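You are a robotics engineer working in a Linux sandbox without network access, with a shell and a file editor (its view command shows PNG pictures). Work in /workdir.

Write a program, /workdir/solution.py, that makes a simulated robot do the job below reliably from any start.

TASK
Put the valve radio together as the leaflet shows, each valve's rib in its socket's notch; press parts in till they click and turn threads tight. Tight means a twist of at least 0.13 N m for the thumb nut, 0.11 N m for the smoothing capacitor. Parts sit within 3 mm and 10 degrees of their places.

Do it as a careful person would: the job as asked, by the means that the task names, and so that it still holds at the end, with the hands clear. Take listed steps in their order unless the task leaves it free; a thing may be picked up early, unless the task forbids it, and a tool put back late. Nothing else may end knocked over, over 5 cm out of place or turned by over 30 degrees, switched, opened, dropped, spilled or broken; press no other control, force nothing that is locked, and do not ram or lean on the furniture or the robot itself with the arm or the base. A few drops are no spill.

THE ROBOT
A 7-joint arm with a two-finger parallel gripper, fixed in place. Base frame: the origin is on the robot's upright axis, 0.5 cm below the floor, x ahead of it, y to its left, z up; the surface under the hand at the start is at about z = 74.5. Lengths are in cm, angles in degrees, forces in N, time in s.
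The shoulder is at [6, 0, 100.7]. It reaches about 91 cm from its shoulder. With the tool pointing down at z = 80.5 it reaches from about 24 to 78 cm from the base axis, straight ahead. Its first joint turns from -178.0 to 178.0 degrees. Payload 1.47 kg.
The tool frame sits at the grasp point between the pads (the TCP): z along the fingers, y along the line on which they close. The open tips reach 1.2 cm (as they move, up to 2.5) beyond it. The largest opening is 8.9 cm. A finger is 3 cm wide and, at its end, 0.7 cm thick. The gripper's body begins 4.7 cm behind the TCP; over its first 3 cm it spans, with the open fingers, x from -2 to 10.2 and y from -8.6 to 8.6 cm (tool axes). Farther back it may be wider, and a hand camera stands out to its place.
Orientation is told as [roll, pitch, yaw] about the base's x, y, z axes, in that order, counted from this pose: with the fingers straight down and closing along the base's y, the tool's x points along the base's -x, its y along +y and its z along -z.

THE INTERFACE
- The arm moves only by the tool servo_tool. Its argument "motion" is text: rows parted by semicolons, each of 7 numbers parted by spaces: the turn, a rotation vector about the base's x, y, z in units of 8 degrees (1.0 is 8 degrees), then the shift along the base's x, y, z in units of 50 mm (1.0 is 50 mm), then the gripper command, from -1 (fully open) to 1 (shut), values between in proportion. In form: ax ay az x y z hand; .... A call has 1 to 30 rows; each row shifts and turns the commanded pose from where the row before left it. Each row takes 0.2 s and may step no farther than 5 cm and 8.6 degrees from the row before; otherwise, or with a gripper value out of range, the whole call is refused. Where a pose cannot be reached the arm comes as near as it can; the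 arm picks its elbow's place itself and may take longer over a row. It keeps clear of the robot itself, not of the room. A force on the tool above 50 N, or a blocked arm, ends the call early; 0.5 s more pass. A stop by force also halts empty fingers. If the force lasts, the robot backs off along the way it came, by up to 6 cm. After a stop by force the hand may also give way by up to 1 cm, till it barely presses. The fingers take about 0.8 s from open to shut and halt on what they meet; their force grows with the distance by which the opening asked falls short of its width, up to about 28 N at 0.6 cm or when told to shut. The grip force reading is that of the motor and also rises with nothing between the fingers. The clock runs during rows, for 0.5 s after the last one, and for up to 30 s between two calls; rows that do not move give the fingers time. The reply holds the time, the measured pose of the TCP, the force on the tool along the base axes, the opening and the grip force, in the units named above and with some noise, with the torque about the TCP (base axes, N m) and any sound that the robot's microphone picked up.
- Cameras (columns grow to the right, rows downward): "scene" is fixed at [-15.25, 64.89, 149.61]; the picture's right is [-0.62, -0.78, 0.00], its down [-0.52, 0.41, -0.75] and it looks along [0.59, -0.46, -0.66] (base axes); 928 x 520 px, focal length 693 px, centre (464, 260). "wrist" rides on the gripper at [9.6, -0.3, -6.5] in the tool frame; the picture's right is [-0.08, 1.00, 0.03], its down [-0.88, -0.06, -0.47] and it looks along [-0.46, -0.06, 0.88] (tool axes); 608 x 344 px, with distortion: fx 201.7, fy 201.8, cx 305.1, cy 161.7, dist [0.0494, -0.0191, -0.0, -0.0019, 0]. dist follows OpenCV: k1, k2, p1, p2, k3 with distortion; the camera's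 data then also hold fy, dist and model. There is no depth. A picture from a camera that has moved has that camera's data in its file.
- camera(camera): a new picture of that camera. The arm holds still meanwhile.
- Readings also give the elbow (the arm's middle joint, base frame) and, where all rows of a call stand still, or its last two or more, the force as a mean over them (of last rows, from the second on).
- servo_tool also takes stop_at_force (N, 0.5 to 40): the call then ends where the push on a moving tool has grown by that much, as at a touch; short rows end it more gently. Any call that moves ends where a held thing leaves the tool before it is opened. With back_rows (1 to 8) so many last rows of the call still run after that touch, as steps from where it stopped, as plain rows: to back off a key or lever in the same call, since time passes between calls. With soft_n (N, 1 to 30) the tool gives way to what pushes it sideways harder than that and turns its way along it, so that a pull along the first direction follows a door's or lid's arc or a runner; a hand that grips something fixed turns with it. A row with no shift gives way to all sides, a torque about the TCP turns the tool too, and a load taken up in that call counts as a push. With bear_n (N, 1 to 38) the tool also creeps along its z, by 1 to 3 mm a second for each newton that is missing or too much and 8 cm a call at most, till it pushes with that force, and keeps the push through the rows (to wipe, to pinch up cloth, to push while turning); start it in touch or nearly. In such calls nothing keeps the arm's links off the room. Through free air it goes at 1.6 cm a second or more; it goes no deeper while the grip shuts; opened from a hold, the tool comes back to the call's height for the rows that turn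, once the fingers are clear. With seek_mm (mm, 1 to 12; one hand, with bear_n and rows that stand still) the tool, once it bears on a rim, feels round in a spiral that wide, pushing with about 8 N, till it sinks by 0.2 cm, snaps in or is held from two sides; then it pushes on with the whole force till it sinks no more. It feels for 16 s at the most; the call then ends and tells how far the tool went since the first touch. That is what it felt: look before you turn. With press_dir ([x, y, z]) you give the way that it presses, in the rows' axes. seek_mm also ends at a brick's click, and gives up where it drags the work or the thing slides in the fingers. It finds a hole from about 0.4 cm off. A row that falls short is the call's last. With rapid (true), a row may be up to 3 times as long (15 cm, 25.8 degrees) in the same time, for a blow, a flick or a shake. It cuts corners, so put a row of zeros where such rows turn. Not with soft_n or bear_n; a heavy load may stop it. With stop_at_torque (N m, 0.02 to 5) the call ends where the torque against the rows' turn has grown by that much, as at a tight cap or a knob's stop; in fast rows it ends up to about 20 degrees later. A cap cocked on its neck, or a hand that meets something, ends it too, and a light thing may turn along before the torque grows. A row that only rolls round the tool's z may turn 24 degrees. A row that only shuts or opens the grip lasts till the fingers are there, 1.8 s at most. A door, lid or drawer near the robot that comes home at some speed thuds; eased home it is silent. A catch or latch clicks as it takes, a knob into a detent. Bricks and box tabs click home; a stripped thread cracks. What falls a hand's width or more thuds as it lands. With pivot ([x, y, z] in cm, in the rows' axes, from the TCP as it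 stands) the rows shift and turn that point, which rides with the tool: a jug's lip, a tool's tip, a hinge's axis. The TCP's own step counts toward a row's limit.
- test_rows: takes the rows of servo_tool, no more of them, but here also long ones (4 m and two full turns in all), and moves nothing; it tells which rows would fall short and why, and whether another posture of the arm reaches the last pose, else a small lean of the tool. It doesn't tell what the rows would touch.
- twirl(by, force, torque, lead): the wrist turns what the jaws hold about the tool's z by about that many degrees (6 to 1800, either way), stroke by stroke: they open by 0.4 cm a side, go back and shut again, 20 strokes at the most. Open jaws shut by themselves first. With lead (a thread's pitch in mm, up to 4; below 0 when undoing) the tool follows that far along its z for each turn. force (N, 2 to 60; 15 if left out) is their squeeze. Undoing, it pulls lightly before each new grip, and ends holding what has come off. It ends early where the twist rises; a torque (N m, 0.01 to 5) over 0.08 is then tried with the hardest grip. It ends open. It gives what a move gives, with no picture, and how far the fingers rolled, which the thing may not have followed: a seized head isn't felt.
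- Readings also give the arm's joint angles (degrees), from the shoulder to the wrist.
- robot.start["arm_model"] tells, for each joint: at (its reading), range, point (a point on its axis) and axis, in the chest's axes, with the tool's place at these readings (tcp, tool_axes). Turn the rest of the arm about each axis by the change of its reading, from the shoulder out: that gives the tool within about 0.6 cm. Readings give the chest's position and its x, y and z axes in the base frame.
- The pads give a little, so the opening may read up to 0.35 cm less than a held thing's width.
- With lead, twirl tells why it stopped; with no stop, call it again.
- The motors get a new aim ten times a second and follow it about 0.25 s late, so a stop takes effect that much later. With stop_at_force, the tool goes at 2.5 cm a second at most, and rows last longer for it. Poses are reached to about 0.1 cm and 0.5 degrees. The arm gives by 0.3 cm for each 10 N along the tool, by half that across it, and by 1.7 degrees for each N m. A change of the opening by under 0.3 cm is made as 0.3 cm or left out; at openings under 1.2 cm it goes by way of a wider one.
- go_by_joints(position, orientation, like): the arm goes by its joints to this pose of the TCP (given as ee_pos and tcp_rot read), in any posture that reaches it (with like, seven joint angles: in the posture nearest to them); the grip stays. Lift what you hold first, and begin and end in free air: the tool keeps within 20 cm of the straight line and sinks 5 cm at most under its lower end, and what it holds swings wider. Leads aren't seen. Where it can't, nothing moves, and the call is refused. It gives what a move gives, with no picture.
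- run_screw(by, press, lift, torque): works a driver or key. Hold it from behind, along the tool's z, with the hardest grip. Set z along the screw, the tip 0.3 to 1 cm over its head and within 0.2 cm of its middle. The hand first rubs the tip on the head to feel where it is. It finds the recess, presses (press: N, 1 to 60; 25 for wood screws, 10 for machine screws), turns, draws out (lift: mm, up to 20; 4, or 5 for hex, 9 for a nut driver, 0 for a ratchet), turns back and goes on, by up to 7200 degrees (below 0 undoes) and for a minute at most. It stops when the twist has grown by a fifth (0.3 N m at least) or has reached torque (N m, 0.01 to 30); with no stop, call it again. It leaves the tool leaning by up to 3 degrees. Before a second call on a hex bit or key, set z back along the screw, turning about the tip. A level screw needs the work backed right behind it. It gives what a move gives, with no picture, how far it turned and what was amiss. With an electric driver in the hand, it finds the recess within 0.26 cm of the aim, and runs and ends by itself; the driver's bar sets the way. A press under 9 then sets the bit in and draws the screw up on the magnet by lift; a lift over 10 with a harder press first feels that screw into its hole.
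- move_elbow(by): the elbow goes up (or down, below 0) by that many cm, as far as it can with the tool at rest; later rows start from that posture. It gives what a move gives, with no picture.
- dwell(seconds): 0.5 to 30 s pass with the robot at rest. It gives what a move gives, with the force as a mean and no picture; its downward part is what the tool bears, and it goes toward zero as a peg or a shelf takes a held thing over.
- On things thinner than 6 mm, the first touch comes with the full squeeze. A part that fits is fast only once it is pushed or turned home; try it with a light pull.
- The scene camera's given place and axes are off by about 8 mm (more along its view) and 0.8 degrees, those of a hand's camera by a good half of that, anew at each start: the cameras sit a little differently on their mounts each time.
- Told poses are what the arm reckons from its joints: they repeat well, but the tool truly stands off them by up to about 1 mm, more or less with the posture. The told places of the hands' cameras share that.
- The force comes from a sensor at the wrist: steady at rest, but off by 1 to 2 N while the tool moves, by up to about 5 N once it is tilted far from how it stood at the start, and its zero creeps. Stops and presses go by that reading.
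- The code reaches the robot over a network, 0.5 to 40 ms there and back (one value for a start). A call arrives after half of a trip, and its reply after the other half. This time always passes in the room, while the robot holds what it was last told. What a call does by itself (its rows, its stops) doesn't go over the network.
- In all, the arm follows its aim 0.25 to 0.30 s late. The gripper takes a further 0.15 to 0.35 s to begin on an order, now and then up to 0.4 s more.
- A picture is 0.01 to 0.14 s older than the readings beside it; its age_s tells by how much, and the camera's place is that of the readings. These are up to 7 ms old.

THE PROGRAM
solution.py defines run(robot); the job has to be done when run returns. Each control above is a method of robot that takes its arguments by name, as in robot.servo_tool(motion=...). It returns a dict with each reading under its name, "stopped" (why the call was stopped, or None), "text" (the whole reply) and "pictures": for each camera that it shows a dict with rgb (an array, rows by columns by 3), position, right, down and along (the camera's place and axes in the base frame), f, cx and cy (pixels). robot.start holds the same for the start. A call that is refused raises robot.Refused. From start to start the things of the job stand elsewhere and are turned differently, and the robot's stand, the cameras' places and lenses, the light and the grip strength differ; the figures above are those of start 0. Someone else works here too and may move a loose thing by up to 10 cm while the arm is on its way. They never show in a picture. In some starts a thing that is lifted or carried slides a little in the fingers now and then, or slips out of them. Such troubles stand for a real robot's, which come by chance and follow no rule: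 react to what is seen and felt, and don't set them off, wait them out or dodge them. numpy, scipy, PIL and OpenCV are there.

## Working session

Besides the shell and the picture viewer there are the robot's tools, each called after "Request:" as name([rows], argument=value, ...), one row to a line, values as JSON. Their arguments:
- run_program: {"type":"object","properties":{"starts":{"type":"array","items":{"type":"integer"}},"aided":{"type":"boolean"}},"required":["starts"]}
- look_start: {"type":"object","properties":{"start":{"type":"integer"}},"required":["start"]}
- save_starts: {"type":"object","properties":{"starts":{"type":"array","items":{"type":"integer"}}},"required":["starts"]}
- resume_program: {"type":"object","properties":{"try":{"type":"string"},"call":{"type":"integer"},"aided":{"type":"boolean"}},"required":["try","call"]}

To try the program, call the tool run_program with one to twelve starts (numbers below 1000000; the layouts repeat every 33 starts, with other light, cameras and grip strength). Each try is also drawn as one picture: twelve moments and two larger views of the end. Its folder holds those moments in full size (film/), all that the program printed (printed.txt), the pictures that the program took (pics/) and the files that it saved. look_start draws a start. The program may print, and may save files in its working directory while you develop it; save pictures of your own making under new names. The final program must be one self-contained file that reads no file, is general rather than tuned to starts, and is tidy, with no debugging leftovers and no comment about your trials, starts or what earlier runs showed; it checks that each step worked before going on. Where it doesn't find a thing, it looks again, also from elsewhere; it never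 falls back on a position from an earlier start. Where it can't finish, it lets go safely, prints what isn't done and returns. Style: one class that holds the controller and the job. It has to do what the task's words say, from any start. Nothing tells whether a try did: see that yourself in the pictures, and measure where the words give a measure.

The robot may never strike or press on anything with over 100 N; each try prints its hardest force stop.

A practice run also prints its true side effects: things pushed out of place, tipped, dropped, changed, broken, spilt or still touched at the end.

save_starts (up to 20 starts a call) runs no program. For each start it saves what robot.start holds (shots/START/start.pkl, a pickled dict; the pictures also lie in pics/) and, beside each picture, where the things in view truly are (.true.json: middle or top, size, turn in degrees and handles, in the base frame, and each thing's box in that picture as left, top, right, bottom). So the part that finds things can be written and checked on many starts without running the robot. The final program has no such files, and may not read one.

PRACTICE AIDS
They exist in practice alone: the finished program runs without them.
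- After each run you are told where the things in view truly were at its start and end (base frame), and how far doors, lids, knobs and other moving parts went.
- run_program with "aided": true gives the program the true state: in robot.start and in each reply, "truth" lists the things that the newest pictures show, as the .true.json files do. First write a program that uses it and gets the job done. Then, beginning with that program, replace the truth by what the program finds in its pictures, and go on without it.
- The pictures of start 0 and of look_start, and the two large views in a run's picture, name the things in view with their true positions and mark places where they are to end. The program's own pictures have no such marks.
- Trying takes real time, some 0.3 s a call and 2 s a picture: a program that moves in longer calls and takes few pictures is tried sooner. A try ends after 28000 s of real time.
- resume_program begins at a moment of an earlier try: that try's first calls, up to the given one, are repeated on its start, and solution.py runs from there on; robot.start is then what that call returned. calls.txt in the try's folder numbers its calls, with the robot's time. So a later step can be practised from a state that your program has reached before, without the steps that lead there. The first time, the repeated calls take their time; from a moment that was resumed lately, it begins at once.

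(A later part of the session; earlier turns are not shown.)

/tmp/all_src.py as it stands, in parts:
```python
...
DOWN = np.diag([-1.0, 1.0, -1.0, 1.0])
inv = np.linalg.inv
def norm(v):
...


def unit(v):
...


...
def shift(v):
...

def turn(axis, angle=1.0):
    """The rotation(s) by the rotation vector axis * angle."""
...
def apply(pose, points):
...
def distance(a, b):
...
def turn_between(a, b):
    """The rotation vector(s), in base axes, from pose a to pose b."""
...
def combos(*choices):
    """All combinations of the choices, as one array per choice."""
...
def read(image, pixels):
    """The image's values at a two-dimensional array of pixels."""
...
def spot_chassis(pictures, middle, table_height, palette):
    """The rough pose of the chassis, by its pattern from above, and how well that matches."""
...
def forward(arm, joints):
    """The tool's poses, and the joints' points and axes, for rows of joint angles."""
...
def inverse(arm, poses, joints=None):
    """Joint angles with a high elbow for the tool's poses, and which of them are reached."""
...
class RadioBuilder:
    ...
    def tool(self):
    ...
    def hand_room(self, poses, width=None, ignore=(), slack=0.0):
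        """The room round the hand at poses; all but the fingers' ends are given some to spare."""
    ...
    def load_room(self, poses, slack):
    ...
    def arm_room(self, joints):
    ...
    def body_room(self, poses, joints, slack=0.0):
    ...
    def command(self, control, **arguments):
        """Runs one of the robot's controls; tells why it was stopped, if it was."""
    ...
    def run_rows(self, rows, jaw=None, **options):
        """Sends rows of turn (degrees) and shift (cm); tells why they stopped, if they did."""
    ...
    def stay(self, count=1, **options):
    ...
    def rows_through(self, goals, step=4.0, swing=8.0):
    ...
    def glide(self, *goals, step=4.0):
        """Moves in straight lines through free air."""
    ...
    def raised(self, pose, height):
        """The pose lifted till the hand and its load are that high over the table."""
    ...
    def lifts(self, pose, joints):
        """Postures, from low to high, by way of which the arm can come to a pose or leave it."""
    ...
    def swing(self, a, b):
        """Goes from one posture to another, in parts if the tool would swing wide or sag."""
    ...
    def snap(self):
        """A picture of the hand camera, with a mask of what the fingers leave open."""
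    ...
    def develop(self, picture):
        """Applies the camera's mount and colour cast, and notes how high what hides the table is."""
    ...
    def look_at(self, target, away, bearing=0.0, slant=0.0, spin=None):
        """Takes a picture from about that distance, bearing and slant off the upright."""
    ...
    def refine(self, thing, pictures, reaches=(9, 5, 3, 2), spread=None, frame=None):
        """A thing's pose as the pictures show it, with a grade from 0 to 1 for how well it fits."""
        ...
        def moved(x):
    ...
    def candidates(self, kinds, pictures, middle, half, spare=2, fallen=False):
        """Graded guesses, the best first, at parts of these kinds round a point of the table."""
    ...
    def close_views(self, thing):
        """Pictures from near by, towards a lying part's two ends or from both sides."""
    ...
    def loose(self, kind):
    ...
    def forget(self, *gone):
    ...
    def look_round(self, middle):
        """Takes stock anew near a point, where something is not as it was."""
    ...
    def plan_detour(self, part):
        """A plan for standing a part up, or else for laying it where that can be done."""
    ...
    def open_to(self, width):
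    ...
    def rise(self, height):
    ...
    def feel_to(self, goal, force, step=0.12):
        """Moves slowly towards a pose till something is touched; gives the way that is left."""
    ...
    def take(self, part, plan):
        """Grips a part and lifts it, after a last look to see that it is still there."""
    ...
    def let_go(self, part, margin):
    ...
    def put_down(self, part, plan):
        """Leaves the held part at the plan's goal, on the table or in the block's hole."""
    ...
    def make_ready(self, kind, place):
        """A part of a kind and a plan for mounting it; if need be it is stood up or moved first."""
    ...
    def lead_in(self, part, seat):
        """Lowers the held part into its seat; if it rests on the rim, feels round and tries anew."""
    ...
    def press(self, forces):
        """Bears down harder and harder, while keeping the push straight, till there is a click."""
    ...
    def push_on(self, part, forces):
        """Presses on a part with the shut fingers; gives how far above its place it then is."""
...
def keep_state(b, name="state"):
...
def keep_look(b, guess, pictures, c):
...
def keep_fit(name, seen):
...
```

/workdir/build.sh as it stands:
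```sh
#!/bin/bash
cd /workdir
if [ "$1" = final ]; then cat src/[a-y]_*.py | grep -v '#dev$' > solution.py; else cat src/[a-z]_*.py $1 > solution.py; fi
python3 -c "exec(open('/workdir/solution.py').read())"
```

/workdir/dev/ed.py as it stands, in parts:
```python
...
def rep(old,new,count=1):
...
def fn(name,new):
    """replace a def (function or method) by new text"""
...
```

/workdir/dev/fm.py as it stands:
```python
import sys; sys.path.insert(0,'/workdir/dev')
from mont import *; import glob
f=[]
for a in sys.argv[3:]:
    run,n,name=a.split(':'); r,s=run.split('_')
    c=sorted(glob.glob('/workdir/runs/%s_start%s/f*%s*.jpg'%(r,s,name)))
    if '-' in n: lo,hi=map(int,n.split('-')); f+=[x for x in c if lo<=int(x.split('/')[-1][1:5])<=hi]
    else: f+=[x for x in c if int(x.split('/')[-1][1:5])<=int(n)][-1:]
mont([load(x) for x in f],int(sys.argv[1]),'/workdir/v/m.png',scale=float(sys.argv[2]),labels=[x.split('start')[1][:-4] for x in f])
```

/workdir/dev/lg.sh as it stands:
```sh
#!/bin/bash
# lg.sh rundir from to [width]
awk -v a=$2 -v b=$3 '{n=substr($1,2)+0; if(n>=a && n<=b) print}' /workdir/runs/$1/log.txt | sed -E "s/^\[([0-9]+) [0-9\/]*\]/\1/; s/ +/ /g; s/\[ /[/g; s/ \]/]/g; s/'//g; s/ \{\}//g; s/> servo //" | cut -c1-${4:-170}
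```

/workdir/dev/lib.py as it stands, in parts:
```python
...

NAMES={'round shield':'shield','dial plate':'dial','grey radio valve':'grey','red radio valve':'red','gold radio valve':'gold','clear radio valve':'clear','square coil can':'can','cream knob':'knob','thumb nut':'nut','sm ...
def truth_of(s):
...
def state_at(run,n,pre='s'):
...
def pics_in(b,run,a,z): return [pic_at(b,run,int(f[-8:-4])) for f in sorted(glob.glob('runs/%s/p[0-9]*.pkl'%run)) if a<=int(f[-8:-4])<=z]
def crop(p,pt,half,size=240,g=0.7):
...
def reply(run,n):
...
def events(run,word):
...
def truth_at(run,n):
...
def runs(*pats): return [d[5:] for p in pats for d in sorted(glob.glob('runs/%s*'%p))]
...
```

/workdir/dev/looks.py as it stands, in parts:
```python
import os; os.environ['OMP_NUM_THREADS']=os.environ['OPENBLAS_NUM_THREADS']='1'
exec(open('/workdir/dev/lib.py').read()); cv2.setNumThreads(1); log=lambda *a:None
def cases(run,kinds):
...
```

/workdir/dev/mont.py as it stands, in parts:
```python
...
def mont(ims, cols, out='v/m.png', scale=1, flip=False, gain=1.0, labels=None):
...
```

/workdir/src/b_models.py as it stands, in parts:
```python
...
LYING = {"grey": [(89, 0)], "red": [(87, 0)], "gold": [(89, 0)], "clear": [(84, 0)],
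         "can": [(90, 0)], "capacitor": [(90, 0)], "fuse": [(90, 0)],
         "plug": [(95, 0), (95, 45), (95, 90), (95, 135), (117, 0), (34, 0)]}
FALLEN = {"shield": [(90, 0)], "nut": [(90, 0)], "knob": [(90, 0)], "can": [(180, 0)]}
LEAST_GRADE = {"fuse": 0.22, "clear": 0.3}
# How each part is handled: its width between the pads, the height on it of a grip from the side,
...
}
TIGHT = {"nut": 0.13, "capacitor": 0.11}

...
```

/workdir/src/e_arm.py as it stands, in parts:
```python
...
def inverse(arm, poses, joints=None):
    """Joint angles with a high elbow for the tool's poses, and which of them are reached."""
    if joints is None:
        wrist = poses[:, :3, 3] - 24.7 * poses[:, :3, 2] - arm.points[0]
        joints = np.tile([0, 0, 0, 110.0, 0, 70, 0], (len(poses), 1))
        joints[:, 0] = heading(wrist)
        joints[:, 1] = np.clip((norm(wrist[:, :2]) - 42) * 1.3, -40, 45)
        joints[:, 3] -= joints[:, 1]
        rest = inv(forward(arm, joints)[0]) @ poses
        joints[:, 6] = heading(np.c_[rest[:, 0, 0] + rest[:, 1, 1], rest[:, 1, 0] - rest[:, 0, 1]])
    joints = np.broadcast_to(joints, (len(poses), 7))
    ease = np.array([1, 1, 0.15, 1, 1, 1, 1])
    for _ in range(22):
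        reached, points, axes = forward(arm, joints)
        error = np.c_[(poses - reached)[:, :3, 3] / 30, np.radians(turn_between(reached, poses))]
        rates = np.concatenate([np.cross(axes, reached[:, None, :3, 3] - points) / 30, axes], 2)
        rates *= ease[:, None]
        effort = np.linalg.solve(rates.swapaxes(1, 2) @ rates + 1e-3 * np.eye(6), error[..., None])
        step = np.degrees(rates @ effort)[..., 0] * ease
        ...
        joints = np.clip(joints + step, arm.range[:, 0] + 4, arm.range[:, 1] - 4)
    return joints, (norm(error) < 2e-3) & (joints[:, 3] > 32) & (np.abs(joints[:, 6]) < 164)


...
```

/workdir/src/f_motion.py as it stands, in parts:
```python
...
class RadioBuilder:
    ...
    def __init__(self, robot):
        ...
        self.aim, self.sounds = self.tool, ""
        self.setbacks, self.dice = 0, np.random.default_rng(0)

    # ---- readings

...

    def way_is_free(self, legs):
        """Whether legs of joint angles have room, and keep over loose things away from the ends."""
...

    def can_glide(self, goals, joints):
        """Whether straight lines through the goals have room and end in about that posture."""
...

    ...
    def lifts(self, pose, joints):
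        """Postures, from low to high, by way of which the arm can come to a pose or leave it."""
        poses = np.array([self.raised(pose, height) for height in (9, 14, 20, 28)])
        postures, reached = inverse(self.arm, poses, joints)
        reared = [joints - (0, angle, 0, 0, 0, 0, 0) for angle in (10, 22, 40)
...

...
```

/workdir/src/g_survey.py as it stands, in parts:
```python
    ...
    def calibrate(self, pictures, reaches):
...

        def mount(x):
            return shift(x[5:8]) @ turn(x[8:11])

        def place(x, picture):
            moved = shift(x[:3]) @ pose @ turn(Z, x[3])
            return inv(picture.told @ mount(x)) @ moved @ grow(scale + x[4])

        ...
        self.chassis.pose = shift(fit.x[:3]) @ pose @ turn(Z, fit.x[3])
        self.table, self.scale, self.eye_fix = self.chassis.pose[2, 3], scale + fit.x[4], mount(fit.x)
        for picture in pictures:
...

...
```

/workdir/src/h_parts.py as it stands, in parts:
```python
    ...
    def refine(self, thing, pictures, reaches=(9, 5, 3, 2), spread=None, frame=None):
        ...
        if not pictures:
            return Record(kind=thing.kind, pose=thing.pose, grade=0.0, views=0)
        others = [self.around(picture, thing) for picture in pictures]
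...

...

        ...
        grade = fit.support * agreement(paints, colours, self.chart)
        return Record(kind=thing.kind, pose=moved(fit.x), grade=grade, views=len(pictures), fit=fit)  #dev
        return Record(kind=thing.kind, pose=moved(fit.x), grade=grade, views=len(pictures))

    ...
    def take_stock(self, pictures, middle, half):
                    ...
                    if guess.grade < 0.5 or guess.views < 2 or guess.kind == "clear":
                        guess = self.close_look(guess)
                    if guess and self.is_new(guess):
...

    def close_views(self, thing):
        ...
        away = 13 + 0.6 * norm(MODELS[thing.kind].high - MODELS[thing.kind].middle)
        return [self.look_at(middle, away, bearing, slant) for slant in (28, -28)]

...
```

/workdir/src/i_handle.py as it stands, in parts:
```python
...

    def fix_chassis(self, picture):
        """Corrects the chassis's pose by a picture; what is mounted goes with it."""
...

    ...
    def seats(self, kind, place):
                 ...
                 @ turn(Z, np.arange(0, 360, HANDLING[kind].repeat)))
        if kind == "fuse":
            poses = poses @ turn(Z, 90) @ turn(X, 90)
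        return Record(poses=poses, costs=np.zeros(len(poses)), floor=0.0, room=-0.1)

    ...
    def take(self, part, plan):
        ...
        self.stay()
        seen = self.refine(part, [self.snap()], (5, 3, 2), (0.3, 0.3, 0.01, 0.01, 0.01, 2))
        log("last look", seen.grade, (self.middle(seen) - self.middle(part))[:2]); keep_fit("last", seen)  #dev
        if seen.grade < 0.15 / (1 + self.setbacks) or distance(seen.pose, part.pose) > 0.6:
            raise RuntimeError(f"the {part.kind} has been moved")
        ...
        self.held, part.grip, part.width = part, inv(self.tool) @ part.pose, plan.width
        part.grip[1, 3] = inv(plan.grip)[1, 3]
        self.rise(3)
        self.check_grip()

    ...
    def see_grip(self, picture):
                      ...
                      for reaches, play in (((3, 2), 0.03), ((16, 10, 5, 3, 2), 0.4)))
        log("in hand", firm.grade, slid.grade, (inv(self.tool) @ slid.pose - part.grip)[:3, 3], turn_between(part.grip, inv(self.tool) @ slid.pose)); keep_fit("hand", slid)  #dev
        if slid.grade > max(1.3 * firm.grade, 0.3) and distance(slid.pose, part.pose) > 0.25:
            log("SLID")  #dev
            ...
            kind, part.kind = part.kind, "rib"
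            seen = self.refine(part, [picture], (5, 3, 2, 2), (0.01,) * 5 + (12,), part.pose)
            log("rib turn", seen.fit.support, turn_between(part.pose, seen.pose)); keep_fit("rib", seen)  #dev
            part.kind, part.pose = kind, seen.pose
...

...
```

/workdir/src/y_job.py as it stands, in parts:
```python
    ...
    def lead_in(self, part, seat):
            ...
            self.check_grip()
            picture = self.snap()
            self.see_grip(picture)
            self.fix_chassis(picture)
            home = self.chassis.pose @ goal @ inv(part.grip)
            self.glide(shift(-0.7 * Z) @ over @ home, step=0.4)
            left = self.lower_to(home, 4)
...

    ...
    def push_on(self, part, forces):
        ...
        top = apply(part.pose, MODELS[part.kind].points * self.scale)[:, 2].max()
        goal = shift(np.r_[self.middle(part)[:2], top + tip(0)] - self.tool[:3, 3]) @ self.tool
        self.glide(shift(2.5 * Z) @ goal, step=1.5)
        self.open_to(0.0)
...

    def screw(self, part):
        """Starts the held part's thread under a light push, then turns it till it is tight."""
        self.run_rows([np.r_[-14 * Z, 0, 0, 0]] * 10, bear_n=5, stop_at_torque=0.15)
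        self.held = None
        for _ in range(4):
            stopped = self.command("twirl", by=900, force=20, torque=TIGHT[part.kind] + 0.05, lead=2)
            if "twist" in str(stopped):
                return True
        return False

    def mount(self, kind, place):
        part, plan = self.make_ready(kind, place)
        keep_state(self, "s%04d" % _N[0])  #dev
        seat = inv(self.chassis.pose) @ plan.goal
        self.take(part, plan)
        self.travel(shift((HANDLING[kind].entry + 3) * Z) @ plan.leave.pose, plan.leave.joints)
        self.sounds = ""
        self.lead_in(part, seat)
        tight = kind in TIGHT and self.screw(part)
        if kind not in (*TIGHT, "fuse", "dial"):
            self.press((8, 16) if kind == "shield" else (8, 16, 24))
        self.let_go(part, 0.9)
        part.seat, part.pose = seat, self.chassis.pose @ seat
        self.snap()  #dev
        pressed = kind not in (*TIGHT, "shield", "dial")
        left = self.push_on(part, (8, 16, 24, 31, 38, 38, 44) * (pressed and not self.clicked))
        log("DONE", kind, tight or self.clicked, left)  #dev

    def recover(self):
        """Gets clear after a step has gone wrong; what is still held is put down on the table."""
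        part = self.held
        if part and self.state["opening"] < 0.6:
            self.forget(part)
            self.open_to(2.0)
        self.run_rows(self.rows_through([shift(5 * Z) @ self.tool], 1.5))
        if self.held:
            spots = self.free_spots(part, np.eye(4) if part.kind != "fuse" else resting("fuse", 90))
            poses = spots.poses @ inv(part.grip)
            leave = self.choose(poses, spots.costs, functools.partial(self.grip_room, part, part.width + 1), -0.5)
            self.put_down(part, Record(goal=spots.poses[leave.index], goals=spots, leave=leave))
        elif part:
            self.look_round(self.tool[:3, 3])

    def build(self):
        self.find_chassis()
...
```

View /workdir/v/m.png

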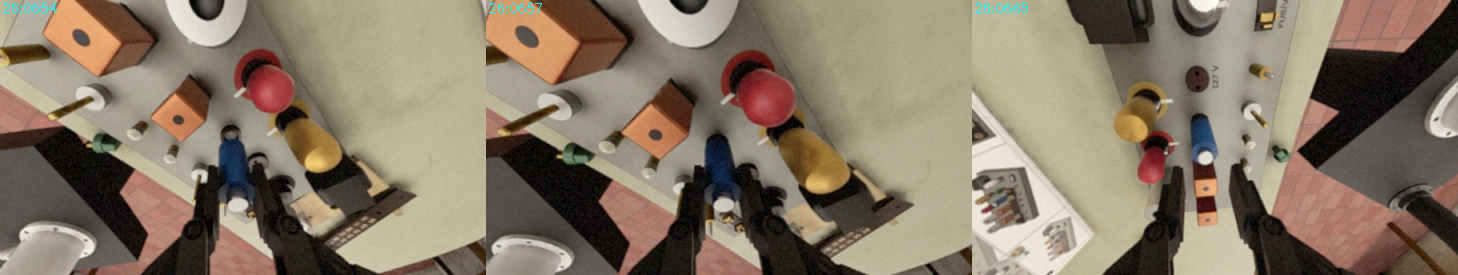

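```bash
cd /workdir && dev/lg.sh 015_start26 612 654 130 | grep -vE "^[0-9]+ (\{|after)"; cat > /tmp/a.py <<'E'
exec(open('/workdir/dev/lib.py').read())
run='015_start26'
for n in range(644,656):
    try: r=reply(run,n)
    except Exception: continue
    print(n,r['ee_pos'],r['tcp_rot'],r['opening'],[(t['centre']-r['ee_pos'],t['tilt']) for t in truth_at(run,n) if t['kind']=='capacitor'])
E
python3 /tmp/a.py; dev/lg.sh 015_start25 755 800 130 | grep -E "plan|look"; dev/lg.sh 015_start25 1082 1125 130 | grep -E "plan|look|LEFT"; dev/lg.sh 015_start21 180 197 130| grep -E "plan|look"; dev/lg.sh 015_start27 305 340 100| grep -E "plan|look"
```

```text
616 DONE can True 0.02
622 look capacitor [(0.62, 0.67, 82), (0.58, 0.66, 95)] [47.47 45.44 75.83] 
622 plan capacitor 4.49 lean 24.01 58.0 to [29.43 50.48 74.69] 0.0
626 last look 0.17 [-0.11 0.16]
631 POSTURE [44.63 53.69 0.7 70.77 43.77 95.68 -137.39] [20.9 60.5 39.6 73.2 15.7 85.2 -123.]
633 put down -0.58
641 look capacitor [(0.24, 0.45, 0), (0.48, 0.18, 95)] [29.84 50.52 77.24] 
641 plan capacitor 0.31 lean 0.0 0.01 to [43.08 22.18 78.51] 0.01
645 last look 0.49 [-0.07 -0.06]
654 in hand 0.17 0.14 [0.36 -0. -0.31] [0. 9.1 -0.]
654 chassis 0.34 [-0.02 -0.06] 0.02
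644 [29.82, 50.47, 83.99] [-0.3, -0.1, -140.0] 4.0 []
646 [29.87, 50.41, 81.05] [-0.3, -0.1, -140.0] 4.0 []
647 [29.89, 50.55, 81.06] [0.1, 0.3, -140.0] 2.64 [(array([-0.09, -0.05, -3.26]), 180)]
648 [29.81, 50.47, 84.08] [0.1, 0.2, -140.0] 2.64 [(array([-0.01, -0.07, -3.28]), 180)]
649 [31.02, 52.12, 93.91] [-2.4, 9.9, -140.1] 2.64 [(array([ 0.28,  0.38, -3.31]), 170)]
650 [44.13, 22.85, 97.0] [8.1, 5.9, -95.7] 2.64 [(array([ 0.47,  0.15, -3.3 ]), 170)]
651 [43.1, 22.19, 89.35] [-0.1, 0.1, -95.9] 2.64 [(array([-0.1 , -0.09, -3.35]), 180)]
652 [43.05, 22.25, 87.93] [-0.2, 0.2, -95.9] 2.64 [(array([-0.05, -0.05, -3.33]), 180)]
653 [43.05, 22.23, 87.9] [-0.2, 0.2, -95.9] 2.64 [(array([-0.05, -0.03, -3.3 ]), 180)]
655 [43.06, 22.16, 87.23] [0.4, 0.3, -95.9] 2.64 [(array([-0.06, -0.06, -3.33]), 180)]
760 look fuse [(0.45, 0.35, 90), (0.45, 0.35, 90)] [18.97 -33.65 77.3] 
760 plan fuse 1.96 lean 0.0 0.0 to [4.15 -50.33 75.29] 90.0
764 last look 0.36 [-0.02 0.03]
779 look fuse [(0.54, 0.3, 88), (0.54, 0.3, 91)] [4.25 -50.33 75.23] 
779 plan fuse 1.04 lean 0.0 0.0 to [4.15 -50.33 75.29] 90.0
783 last look 0.34 [0.02 0.03]
797 look fuse [(0.44, 0.41, 89), (0.44, 0.41, 89)] [4.04 -50.24 75.24] 
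797 plan fuse 1.07 lean 0.0 0.0 to [4.15 -50.33 75.29] 90.0
1088 look fuse [(0.52, 0.29, 91), (0.52, 0.28, 89)] [4.15 -52.92 75.21] 
1088 plan fuse 1.96 lean 10.0 10.0 to [4.15 -52.83 75.29] 90.0
1092 last look 0.31 [0.08 0.04]
1106 look fuse [(0.45, 0.38, 90), (0.45, 0.38, 89)] [4.21 -52.85 75.24] 
1106 plan fuse 1.45 lean 0.0 0.0 to [6.65 -52.83 75.29] 90.0
1110 last look 0.34 [-0.03 0.02]
1124 look fuse [(0.52, 0.27, 90), (0.52, 0.27, 89)] [6.7 -52.85 75.36] 
1124 plan fuse 1.4 lean 0.0 0.0 to [4.15 -52.83 75.29] 90.0
190 look grey [(0.63, 0.61, 86), (0.41, 0.04, 0)] [27.15 7.88 76.15] 
190 plan grey 6.34 lean 6.8 6.8 to [46.3 27.23 76.07] 86.8
194 last look 0.63 [0.02 0.02]
315 look red [(0.74, 0.76, 85), (0.64, 0.05, 0)] [41.64 46.68 75.92] 
315 plan red 6.16 lean 20.78 65.0 to [35.27 49.82 74.6] 0.0
323 look red [(0.75, 0.77, 85), (0.65, 0.04, 0)] [41.67 46.69 75.9] 
323 plan red 6.46 lean 20.73 65.0 to [35.27 49.82 74.6] 0.0
331 look red [(0.77, 0.76, 86), (0.68, 0.05, 0)] [41.64 46.7 75.88] 
331 plan red 6.21 lean 21.33 65.0 to [35.27 49.82 74.6] 0.0
335 last look 0.36 [0.08 0.13]
```

```bash
cd /workdir && cat > /tmp/a.py <<'E'
exec(open('/workdir/dev/lib.py').read())
b=state_at('015_start21',197,'t'); print(b.arm.range.T); b.held=[t for t in b.things if hasattr(t,'grip') and not hasattr(t,'seat')][0]
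print(b.joints,b.tool[:3,3])
def show(q):
    P=forward(b.arm,q)[0]; print(' hand',b.hand_room(P),'\n load',b.load_room(P,0),'\n arm',b.arm_room(q))
for l in b.lifts(b.tool,b.joints)[1:4]: print(l); show(np.linspace(b.joints,l,6))
b2=state_at('015_start21',190); part=b2.loose('grey')[0]; plan=b2.plan_detour(part); print(plan.leave.joints); g=shift(3*Z)@plan.leave.pose
print(b.lifts(g,plan.leave.joints)[2]); show(np.linspace(b.lifts(b.tool,b.joints)[2],b.lifts(g,plan.leave.joints)[2],10))
b=state_at('015_start27',315); part=b.loose('red')[0]; plan=b.plan_detour(part); b.width=plan.width+1.4
g=plan.take.pose@shift(-4*Z); q=inverse(b.arm,g[None],plan.take.joints)[0][0]; print(b.joints,q)
for l in b.lifts(g,q)[1::3]: print(l); show(np.linspace(q,l,7))
E
python3 /tmp/a.py; rm v/m.png; python3 dev/look1.py 015_26:622:capacitor 015_26:641:capacitor
```

```text
[[-175. -116. -175.   -3. -175.  -95. -175.]
 [ 175.  118.  175.  181.  175.  178.  175.]]
[  22.7  -32.3  -11.8  175.     0.    38.7 -107.9] [27.49  7.09 80.78]
[  23.34  -45.65  -11.67  169.05   -2.28   57.68 -104.1 ]
 hand [2.49 2.54 1.94 1.95 1.84 1.64] 
 load [2.97 3.67 3.59 3.59 3.67 4.  ] 
 arm [ 7.91  9.09 10.35 11.68 13.04 14.44]
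[  24.87  -50.25  -11.58  162.63   -2.61   68.46 -102.09]
 hand [2.49 2.2  2.49 2.49 2.21 1.64] 
 load [2.97 3.38 3.14 3.39 4.96 7.08] 
 arm [ 7.91  9.87 12.06 14.4  16.84 19.34]
[ 27.15 -51.98 -11.47 153.5   -2.55  79.03 -99.97]
 hand [2.49 2.54 2.54 3.39 2.81 1.64] 
 load [ 2.97  2.87  2.62  5.08  8.55 12.31] 
 arm [ 7.91 10.76 14.1  17.71 21.46 25.26]
plan grey 6.34 lean 6.8 6.8 to [46.3  27.23 76.07] 86.8
[  28.92   26.32    0.09  114.53    7.26   43.92 -137.16]
[  28.55   13.1     0.04  106.81    5.56   64.77 -134.71]
 hand [ 1.64  4.45  7.5   9.48  9.95 10.07  9.64  9.31  9.73 11.06] 
 load [ 7.08  7.37  8.3   8.99  9.41  9.57  9.59  9.88 10.86 12.49] 
 arm [19.34 20.7  21.94 22.86 23.34 23.37 23.06 22.62 22.13 21.66]
plan red 6.16 lean 20.78 65.0 to [35.27 49.82 74.6 ] 0.0
[ 55.   23.1   2.  117.6 -28.2  23.1 146. ] [52.33 62.51  0.01 44.24  0.57 94.02  1.56]
[52.33 52.81  0.01 51.59  0.58 96.37  1.58]
 hand [0.49 0.22 0.09 0.04 0.08 0.3  0.67] 
 load [inf inf inf inf inf inf inf] 
 arm [4.04 4.74 5.46 6.2  6.96 7.73 8.52]
[ 52.3   41.3    0.01  39.79   0.65 119.69   1.81]
 hand [ 0.49  0.11  1.3   3.76  6.77 10.1  13.7 ] 
 load [inf inf inf inf inf inf inf] 
 arm [ 4.04  6.58  9.38 12.42 15.85 19.72 23.85]
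[52.33 22.51  0.01 44.24  0.57 94.02  1.56]
 hand [ 0.49  0.5   3.09  9.32 16.94 22.58 29.49] 
 load [inf inf inf inf inf inf inf] 
 arm [ 4.04  7.9  12.78 19.45 26.93 34.7  42.54]Traceback (most recent call last):
  File "/workdir/dev/look1.py", line 10, in <module>
    mont(ims,9,labels=L)
    ~~~~^^^^^^^^^^^^^^^^
  File "/workdir/dev/mont.py", line 16, in mont
    h=max(i.shape[0] for i in o); w=max(i.shape[1] for i in o)
ValueError: max() iterable argument is empty
```

View /workdir/v/m.png

```text
The path /workdir/v/m.png does not exist. Please provide a valid path.
```

```bash
cd /workdir && grep -h "\] chassis 0" runs/015*/log.txt | awk 'NF<9{print $4}' | sort -n | awk '{a[NR]=$1} END{print a[1],a[2],a[3],a[5],a[int(NR/2)],a[NR],NR}'; grep -h "last look" runs/015*/log.txt | awk '{print $5}' | sort -n | head -30 | tr '\n' ' '; grep -h "look capacitor" runs/01[25]*/log.txt | sed -E 's/.*capacitor (\[.*\)\]).*/\1/' | tr -d ' ' | tr '\n' ' '; cat > /tmp/a.py <<'E'
exec(open('/workdir/dev/lib.py').read())
ims=[]
for run,n,m in(('015_start26',622,[47.47,45.44,75.83]),('015_start26',641,[29.84,50.52,77.24])):
    b=state_at(run,n); ims+=[crop(p,m,5,240) for p in pics_in(b,run,n-12,n)[-2:]]
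run='015_start27'; n,t=events(run,'look capacitor')[0]; b=state_at(run,n); m=np.array(t.split('] [')[1].split(']')[0].split(),float); ims+=[crop(p,m,5,240) for p in pics_in(b,run,n-12,n)[-2:]]
mont(ims,6)
E
python3 /tmp/a.py
```

```text
0.17 0.2 0.24 0.25 0.44 0.57 133
0.0 0.0 0.0 0.0 0.02 0.05 0.08 0.17 0.18 0.2 0.22 0.23 0.25 0.26 0.27 0.27 0.28 0.28 0.29 0.3 0.31 0.31 0.31 0.31 0.31 0.31 0.31 0.32 0.32 0.32 [(0.87,0.81,89),(0.87,0.78,89)] [(0.32,0.74,0),(0.47,0.15,86)] [(0.76,0.83,90),(0.68,0.74,89)] [(0.35,0.69,0),(0.37,0.12,97)] [(0.85,0.79,90),(0.84,0.67,88)] [(0.35,0.72,0),(0.43,0.11,74)] [(0.8,0.72,89),(0.77,0.65,89)] [(0.79,0.76,89),(0.75,0.69,89)] [(0.8,0.72,90),(0.79,0.69,89)] [(0.78,0.78,90),(0.75,0.7,90)] [(0.84,0.73,90),(0.82,0.7,89)] [(0.29,0.61,0),(0.42,0.13,96)] [(0.71,0.83,90),(0.61,0.75,88)] [(0.72,0.85,90),(0.66,0.75,87)] [(0.7,0.86,90),(0.62,0.77,88)] [(0.3,0.75,0),(0.4,0.14,79)] [(0.53,0.71,0),(0.35,0.12,68)] [(0.83,0.8,89),(0.8,0.71,89)] [(0.89,0.89,90),(0.86,0.78,89)] [(0.46,0.76,0),(0.43,0.12,95)] [(0.82,0.87,90),(0.79,0.77,88)] [(0.32,0.75,0),(0.43,0.12,100)] [(0.62,0.67,82),(0.58,0.66,95)] [(0.24,0.45,0),(0.48,0.18,95)] [(0.88,0.88,90),(0.87,0.78,89)] [(0.86,0.84,89),(0.84,0.74,89)] [(0.37,0.65,0),(0.46,0.12,78)] [(0.81,0.78,89),(0.68,0.78,89)] [(0.78,0.74,89),(0.64,0.7,89)] [(0.43,0.72,0),(0.41,0.13,78)] [(0.41,0.7,0),(0.39,0.14,80)] 
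```

View /workdir/v/m.png

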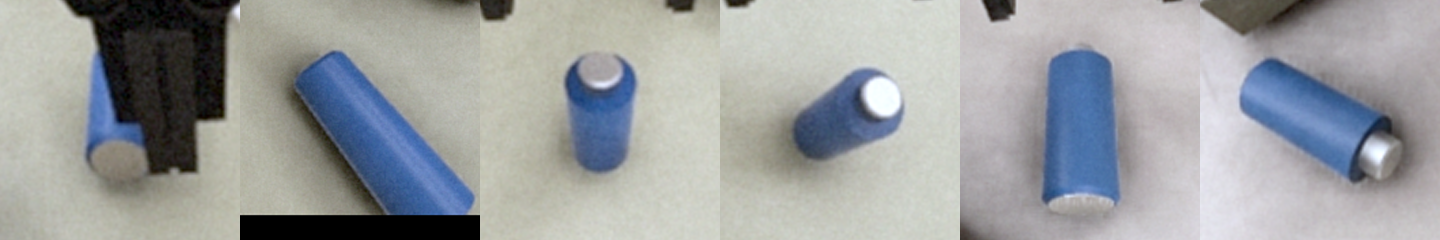

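```bash
cd /workdir && cat > /tmp/e.py <<'E'
exec(open('/workdir/dev/ed.py').read())
rep('"capacitor": [(90, 0)], "fuse"','"capacitor": [(90, 0), (180, 0)], "fuse"')
fn('close_look','''
    def close_look(self, guess, again=True):
        """The thing that is near a guess, if close pictures show one of its kind."""
        self.things.append(guess)
        pictures = self.close_views(guess)
        self.forget(guess)
        large = guess.kind in LARGE
        best = self.refine(guess, pictures)
        for found in self.candidates([guess.kind], pictures, self.middle(guess), 16 if large else 7,
                                     0 if large else 1, self.setbacks > 0)[:1]:
            best = found if found.grade > best.grade - 0.1 else best
        keep_look(self, guess, pictures, best)  #dev
        if best.grade < LEAST_GRADE.get(guess.kind, 0.33):
            return None
        aslant = abs(best.pose[:3, 2] @ guess.pose[:3, 2]) < 0.8
        if again and (aslant or norm(self.middle(best) - self.middle(guess)) > 2):
            return self.close_look(best, False)
        best.pictures = pictures
        return best
''')
rep('for slant in (28, -28)]','for slant in (32, -32)]')
rep('LEAST_GRADE = {"fuse": 0.22, "clear": 0.3}','LEAST_GRADE = {"fuse": 0.2, "clear": 0.28, "knob": 0.28}')
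rep('(np.abs(joints[:, 6]) < 164)','(np.abs(joints[:, 6]) < 169)')
fn('way_is_free','''
    def lack_of_room(self, joints):
        """How much room a way through these postures lacks. Away from its ends it is to pass
        over whatever may stand on the table."""
        poses = forward(self.arm, joints)[0]
        room = self.body_room(poses, joints)
        need = np.min([room[end] - 0.25 + distance(poses, poses[end]) / 12 for end in (0, -1)], 0)
        lack = (np.minimum(need, 1.8) - room).max()
        abroad = np.min([norm((poses - poses[end])[:, :2, 3]) for end in (0, -1)], 0) > 9
        if abroad.any() and lack < 1:
            slack = min(0.0, self.unknown_height - 7)
            return max(lack, -self.body_room(poses[abroad], joints[abroad], slack).min())
        return lack
''')
fn('can_glide','')
fn('travel','''
    def level_ways(self, goal, joints):
        """Ways, from low to high, that rise, go across and come down: their poses and postures."""
        shares = np.linspace(0, 1, int(norm(joints - self.joints) / 12) + 2)
        swung = forward(self.arm, np.linspace(self.joints, joints, len(shares)))[0]
        for height, bulge in itertools.product((0, 8, 11, 14, 17), (0, 1)):
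            a, b = self.raised(self.tool, height), self.raised(goal, height)
            bow = (swung - np.linspace(swung[0], swung[-1], len(shares)))[:, :3, 3] * (1, 1, 0)
            across = swung.copy()
            across[:, :3, 3] = np.linspace(a, b, len(shares))[:, :3, 3] + bulge * bow
            poses = np.array([self.tool, a, *across[1:-1], b, goal])
            seeds = self.joints + np.outer([0, *shares, 1], joints - self.joints)
            postures, reached = inverse(self.arm, poses, seeds)
            if reached[1:].all() and np.abs(postures - seeds).max() < 40:
                yield list(poses[1:]), postures

    def joint_ways(self, goal, joints):
        """Ways, the shortest first, from posture to posture."""
        routes = np.array([(self.joints, a, b, joints) for a, b in itertools.product(
            self.lifts(self.tool, self.joints), self.lifts(goal, joints))])
        for route in routes[np.argsort(norm(np.diff(routes, axis=1)).sum(1))]:
            yield None, route

    def travel(self, goal, joints):
        """Takes the tool to a pose in free air, in about that posture. A load is carried low."""
        joints = inverse(self.arm, goal[None], joints)[0][0]
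        ways, change, best = self.joint_ways(goal, joints), np.abs(joints - self.joints), (1.0,)
        if self.held or (change.max() < 75 and change[2] < 15):
            ways = itertools.chain(self.level_ways(goal, joints), ways)
        for poses, route in ways:
            lack = self.lack_of_room(np.concatenate([np.linspace(a, b, int(norm(a - b) / 3) + 2)
                                                     for a, b in zip(route, route[1:])]))
            best = (lack, poses, route) if lack < best[0] else best
            if lack < 0:
                break
        if len(best) == 1:
            raise RuntimeError("there is no free way for the arm")
        if best[0] > 0: log("TIGHT WAY", best[0])  #dev
        _, poses, route = best
        if poses:
            self.glide(*poses)
        else:
            for a, b in zip(route, route[1:]):
                self.swing(a, b)
''')
rep('''        poses = np.array([self.raised(pose, height) for height in (9, 14, 20, 28)])
''','''        poses = np.array([pose @ shift(-6 * Z), *(self.raised(pose, up) for up in (9, 14, 20, 28))])
''')
rep('''        if kind == "fuse":
            poses = poses @ turn(Z, 90) @ turn(X, 90)
        return Record(poses=poses, costs=np.zeros(len(poses)), floor=0.0, room=-0.1)''',
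'''        costs = np.zeros(len(poses))
        if kind == "fuse":
            way, roll = combos((0, 1), (0, -10, 10, -20, 20, -30, 30))
            poses = poses[way.astype(int)] @ turn(Z, 90) @ turn(X, 90) @ turn(Z, roll)
            costs = np.abs(roll) / 10
        return Record(poses=poses, costs=costs, floor=0.0, room=-0.1)''')
fn('fix_chassis','''
    def move_chassis(self, pose):
        self.chassis.pose = pose
        for thing in self.things:
            if hasattr(thing, "seat"):
                thing.pose = pose @ thing.seat

    def fix_chassis(self, pictures, reaches=(6, 3, 2)):
        """Corrects the chassis's pose by pictures; tells whether they show it about there."""
        seen = self.refine(self.chassis, pictures, reaches, (1, 1, 0.01, 0.01, 0.01, 2))
        log("chassis", seen.grade, seen.support, (seen.pose - self.chassis.pose)[:2, 3], turn_between(self.chassis.pose, seen.pose)[2]); keep_fit("chassis", seen)  #dev
        if seen.support > 0.35:
            self.move_chassis(seen.pose)
        return seen.support > 0.35

    def check_chassis(self):
        """Looks whether the chassis is where it was, and finds it anew if it isn't."""
        middle = self.middle(self.chassis)
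        if not self.fix_chassis([self.look_at(middle, 30)]):
            pictures = [self.look_at(middle, 40, bearing, 15) for bearing in (0, 120, 240)]
            score, pose = spot_chassis(pictures, self.shoulder, self.table, self.palette)
            if score > 0.35:
                self.move_chassis(pose)
                self.fix_chassis([self.develop(picture) for picture in pictures], (6, 4, 3, 2))
''')
rep('return Record(kind=thing.kind, pose=thing.pose, grade=0.0, views=0)','return Record(kind=thing.kind, pose=thing.pose, grade=0.0, support=0.0, views=0)')
rep('''        return Record(kind=thing.kind, pose=moved(fit.x), grade=grade, views=len(pictures), fit=fit)  #dev
        return Record(kind=thing.kind, pose=moved(fit.x), grade=grade, views=len(pictures))''',
'''        return Record(kind=thing.kind, pose=moved(fit.x), grade=grade, support=fit.support, views=len(pictures), fit=fit)  #dev
        return Record(kind=thing.kind, pose=moved(fit.x), grade=grade, support=fit.support,
                      views=len(pictures))''')
rep('''        seen = self.refine(part, [self.snap()], (5, 3, 2), (0.3, 0.3, 0.01, 0.01, 0.01, 2))
''','''        picture = self.snap()
        seen = self.refine(part, [picture], (5, 3, 2), (0.3, 0.3, 0.01, 0.01, 0.01, 2))
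        sight = unit(self.middle(part) - picture.pose[:3, 3])
        aside = norm(np.cross(self.middle(seen) - self.middle(part), sight))
''')
rep('or distance(seen.pose, part.pose) > 0.6:','or aside > 0.5:')
rep('''        part.grip[1, 3] = inv(plan.grip)[1, 3]
''','''        part.grip[1, 3] = inv(plan.grip)[1, 3]
        part.way_back = Record(goal=part.pose, leave=plan.take, goals=Record(floor=0.0))
''')
rep('''        if slid.grade > max(1.3 * firm.grade, 0.3) and distance(slid.pose, part.pose) > 0.25:''',
'''        if slid.support > max(1.5 * firm.support, 0.45) and distance(slid.pose, part.pose) > 0.3:''')
rep('log("in hand", firm.grade, slid.grade,','log("in hand", part.kind, firm.support, slid.support,')
rep('''            seen = self.refine(part, [picture], (5, 3, 2, 2), (0.01,) * 5 + (12,), part.pose)
            log("rib turn", seen.fit.support,''','''            seen = self.refine(part, [picture], (7, 5, 3, 2), (0.01,) * 5 + (12,), part.pose)
            log("rib turn", seen.support,''')
fn('screw','''
    def screw(self, part):
        """Starts the held part's thread under a light push, then turns it till it is tight."""
        for turns in (2, 5, 5):
            self.held = part
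            self.stay()
            self.run_rows([np.r_[-14 * Z, 0, 0, 0]] * 10, bear_n=5, stop_at_torque=0.12)
            stopped = self.command("twirl", by=360 * turns, force=20, lead=2,
                                   torque=TIGHT[part.kind] + 0.05)
            self.open_to(part.width + 0.9)
            if "twist" in str(stopped):
                return True
            self.run_rows([np.r_[14 * Z, 0, 0, 0]] * 8)
        return False

    def pull_on(self, part, pose):
        """Grips a mounted part again and tries it with a light pull; if it is loose, keeps it."""
        self.open_to(part.width + 0.9)
        self.glide(pose @ shift(-4.5 * Z), step=1.5)
        self.feel_to(pose, 6, 0.4)
        self.held = part
        self.stay()
        if self.feel_to(shift(1.5 * Z) @ self.aim, 4) < 0.9:
            del part.seat
            self.rise(HANDLING[part.kind].entry)
            raise RuntimeError(f"the {part.kind} is not fast")
        self.glide(pose, step=0.2)
        self.let_go(part, 0.9)
''')
fn('mount','''
    def mount(self, kind, place):
        """Does one step of the leaflet, and feels whether the part is home."""
        part, plan = self.make_ready(kind, place)
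        keep_state(self, "s%04d" % _N[0])  #dev
        seat = inv(self.chassis.pose) @ plan.goal
        self.take(part, plan)
        self.travel(shift((HANDLING[kind].entry + 2.5) * Z) @ plan.leave.pose, plan.leave.joints)
        self.sounds = ""
        self.lead_in(part, seat)
        tight = kind in TIGHT and self.screw(part)
        if kind not in (*TIGHT, "fuse", "dial"):
            self.press((8, 16) if kind == "shield" else (8, 16, 24))
        grip = self.tool
        self.let_go(part, 0.9)
        part.seat, part.pose = seat, self.chassis.pose @ seat
        self.snap()  #dev
        left = self.push_on(part, (8, 16, 24, 31, 38, 38, 44) * (kind in CLICKING and not self.clicked))
        log("DONE", kind, tight or self.clicked, left)  #dev
        if left < -0.3:
            self.forget(part)
            self.lost = self.middle(part)
            raise RuntimeError(f"the {kind} is not in its place")
        fast = self.clicked if kind in CLICKING else tight or kind not in TIGHT
        if not fast or left > (0.45 if self.clicked else 0.28):
            self.pull_on(part, grip)
            self.doubts.append(f"the {kind} holds, but may not be fully home")
''')
fn('recover','''
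    def recover(self):
        """Gets clear after a step has gone wrong, puts back what is held and looks what is amiss."""
        self.stay(3)
        if self.held and self.state["opening"] < 0.6:
            self.lost = self.tool[:3, 3]
            self.forget(self.held)
            self.open_to(2.0)
        self.run_rows(self.rows_through([shift(4 * Z) @ self.tool], 1.0))
        if self.held:
            self.put_down(self.held, self.held.way_back)
        self.check_chassis()
        if self.lost is not None:
            middle, self.lost = self.lost, None
            self.look_round(middle)
''')
rep('self.fix_chassis(picture)\n','''if not self.fix_chassis([picture]) and not self.setbacks:
                raise RuntimeError("the chassis is not where it was")
''')
rep('TIGHT = {"nut": 0.13, "capacitor": 0.11}','CLICKING = (*VALVES, "can", "fuse", "plug", "knob")\nTIGHT = {"nut": 0.13, "capacitor": 0.11}')
rep('''        self.setbacks, self.dice = 0, np.random.default_rng(0)
''','''        self.setbacks, self.dice = 0, np.random.default_rng(0)
        self.lost, self.doubts = None, []
''')
rep('''        goal = shift(np.r_[self.middle(part)[:2], top + tip(0)] - self.tool[:3, 3]) @ self.tool
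''','''        ends = apply(self.tool, [(x, 0, tip(0)) for x in (-1.4, 1.4)])
        end = ends[ends[:, 2].argmin()] if np.ptp(ends[:, 2]) > 0.2 else ends.mean(0)
        goal = shift(np.r_[self.middle(part)[:2], top] - end) @ self.tool
''')
E
python3 /tmp/e.py && ./build.sh; grep -h -B1 SLID runs/015*/log.txt | grep "in hand" | cut -c1-90 | sed -E "s/^\[([0-9]+) [0-9\/]*\]/\1/; s/ +/ /g"; for r in 23:815:840 27:838:863; do IFS=: read s a z <<< $r; dev/lg.sh 015_start$s $a $z 100 | grep -E "in hand|LEFT|seek \[|SLID"; done
```

```text
509 in hand 0.55 0.82 [-0.27 0. 0.01] [-0.01 -1.6 0. ]
239 in hand 0.4 0.56 [ 0.12 -0. -0.28] [ 0. -1.63 0. ]
815 in hand 0.34 0.46 [ 0.21 -0. 0.37] [ 0. 1.3 -0. ]
489 in hand 0.12 0.55 [ 0.17 -0. 0.36] [0.01 0.39 0. ]
919 in hand 0.39 0.53 [-0.32 -0. 0. ] [ 0.01 -3.27 -0.01]
396 in hand 0.19 0.35 [ 0.49 -0. -0.21] [ 0. 2.64 -0. ]
535 in hand 0.34 0.49 [-0.3 0. 0. ] [-0.01 -1.79 0. ]
595 in hand 0.23 0.42 [-0.32 -0. 0.15] [ 0.01 -0.2 -0.01]
245 in hand 0.35 0.46 [ 0.21 0. -0.23] [-0.01 -0.25 -0. ]
261 in hand 0.28 0.51 [ 0.49 0. -0.16] [-0.01 7.09 0. ]
838 in hand 0.22 0.31 [-0.14 0. -0.83] [ 0. -0.28 -0. ]
151 in hand 0.2 0.56 [ 0.28 -0. -0.05] [ 0.01 -3.47 0. ]
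815 in hand 0.34 0.46 [0.21 -0. 0.37] [0. 1.3 -0.]
815 SLID
817 LEFT can 1.46 of 0.82
822 in hand 0.42 0.44 [-0.1 0. 0.16] [-0. -0.67 0.]
824 LEFT can 1.45 of 0.82
829 in hand 0.47 0.6 [-0.09 0. 0.21] [-0.01 -0.01 0.01]
831 LEFT can 1.48 of 0.82
836 in hand 0.4 0.42 [-0.05 0. 0.08] [-0. -0.29 0.]
838 LEFT can 1.45 of 0.82
838 in hand 0.22 0.31 [-0.14 0. -0.83] [0. -0.28 -0.]
838 SLID
840 LEFT fuse 1.34 of 0.6
845 in hand 0.05 0.24 [-0.07 0. -0.49] [0. -0.14 -0.]
847 LEFT fuse 1.32 of 0.6
852 in hand 0.12 0.24 [-0.29 -0. -0.34] [0. -0.1 -0.]
854 LEFT fuse 1.3 of 0.6
859 in hand 0.08 0.27 [-0.04 0. -0.51] [0. -0.14 -0.]
861 LEFT fuse 1.29 of 0.6Traceback (most recent call last):
  File "/tmp/e.py", line 175, in <module>
    fn('mount','''
    ~~^^^^^^^^^^^^
        def mount(self, kind, place):
        ^^^^^^^^^^^^^^^^^^^^^^^^^^^^^
    ...<24 lines>...
                self.doubts.append(f"the {kind} holds, but may not be fully home")
                ^^^^^^^^^^^^^^^^^^^^^^^^^^^^^^^^^^^^^^^^^^^^^^^^^^^^^^^^^^^^^^^^^^
    ''')
    ^^^^
  File "<string>", line 14, in fn
AssertionError: ('mount', 2)
```

```bash
cd /workdir && sed -i 's/def mount(x):/def bracket(x):/; s/picture.told @ mount(x)/picture.told @ bracket(x)/; s/, mount(fit.x)/, bracket(fit.x)/' src/g_survey.py && python3 - <<'E'
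s=open('/tmp/e.py').read(); exec(open('/workdir/dev/ed.py').read()); exec(s[s.index("fn('mount'"):])
E
./build.sh; cat > /tmp/a.py <<'E'
exec(open('/workdir/dev/lib.py').read())
def tool(r):
    p=shift(r['ee_pos']); p[:3,:3]=Rotation.from_euler('xyz',r['tcp_rot'],degrees=True).as_matrix(); return p@DOWN
for run in runs('015'):
    out=[]; L=events(run,'last look'); pl=events(run,'plan ')
    for n,t in events(run,'in hand'):
        n0=[a for a,_ in L if a<n][-1]; kind=[x for a,x in pl if a<n][-1].split()[1]; R=[]
        if any(n0<a<n for a,_ in events(run,'in hand')): continue
        for k in range(n0+2,n):
            try: r=reply(run,k)
            except Exception: continue
            T=[x for x in truth_at(run,k) if x['kind']==kind and norm(x['centre']-r['ee_pos'])<6]
            if T: R.append((apply(inv(tool(r)),T[0]['centre']),T[0]['tilt']))
        if len(R)>1 and (norm(R[-1][0]-R[0][0])>0.17 or abs(R[-1][0][0])>0.2 or abs(R[-1][1]-R[0][1])>1): out.append('%d %s x0 %.2f d%s t%d'%(n,kind,R[0][0][0],R[-1][0]-R[0][0],R[-1][1]))
    print(run[-2:],out)
E
python3 /tmp/a.py; rm v/m.png; python3 dev/fm.py 6 0.8 015_22:509:hand 015_23:815:hand 015_24:919:hand 015_26:535:hand 015_26:595:hand 015_27:838:hand
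```

```text
21 []
22 ['303 gold x0 -0.05 d[0.06 0.03 0.27] t0']
23 ['815 can x0 0.07 d[-0.07  0.14  1.17] t3', '1084 nut x0 4.26 d[-4.3   0.84 -0.05] t0']
24 ['146 grey x0 -0.03 d[ 0.07 -0.03 -0.08] t2', '352 red x0 0.01 d[ 0.14  0.09 -0.1 ] t1', '489 gold x0 0.02 d[-0.03 -0.05  0.45] t2', '1290 nut x0 0.22 d[-0.01  0.1  -0.03] t0']
25 ['163 grey x0 0.10 d[ 0.04  0.25 -0.11] t0', '219 grey x0 -0.10 d[ 0.16  0.02 -0.09] t0', '311 red x0 -0.17 d[ 0.19  0.09 -0.01] t0', '388 gold x0 -0.15 d[ 0.17 -0.01 -0.07] t0', '492 clear x0 -0.15 d[ 0.09  0.19 -0.05] t0']
26 []
27 ['441 gold x0 0.02 d[-0.05  0.18  0.05] t0']
28 ['151 grey x0 -0.19 d[ 0.54  0.02 -0.07] t5', '330 grey x0 -0.00 d[0.03 0.2  0.04] t0']
```

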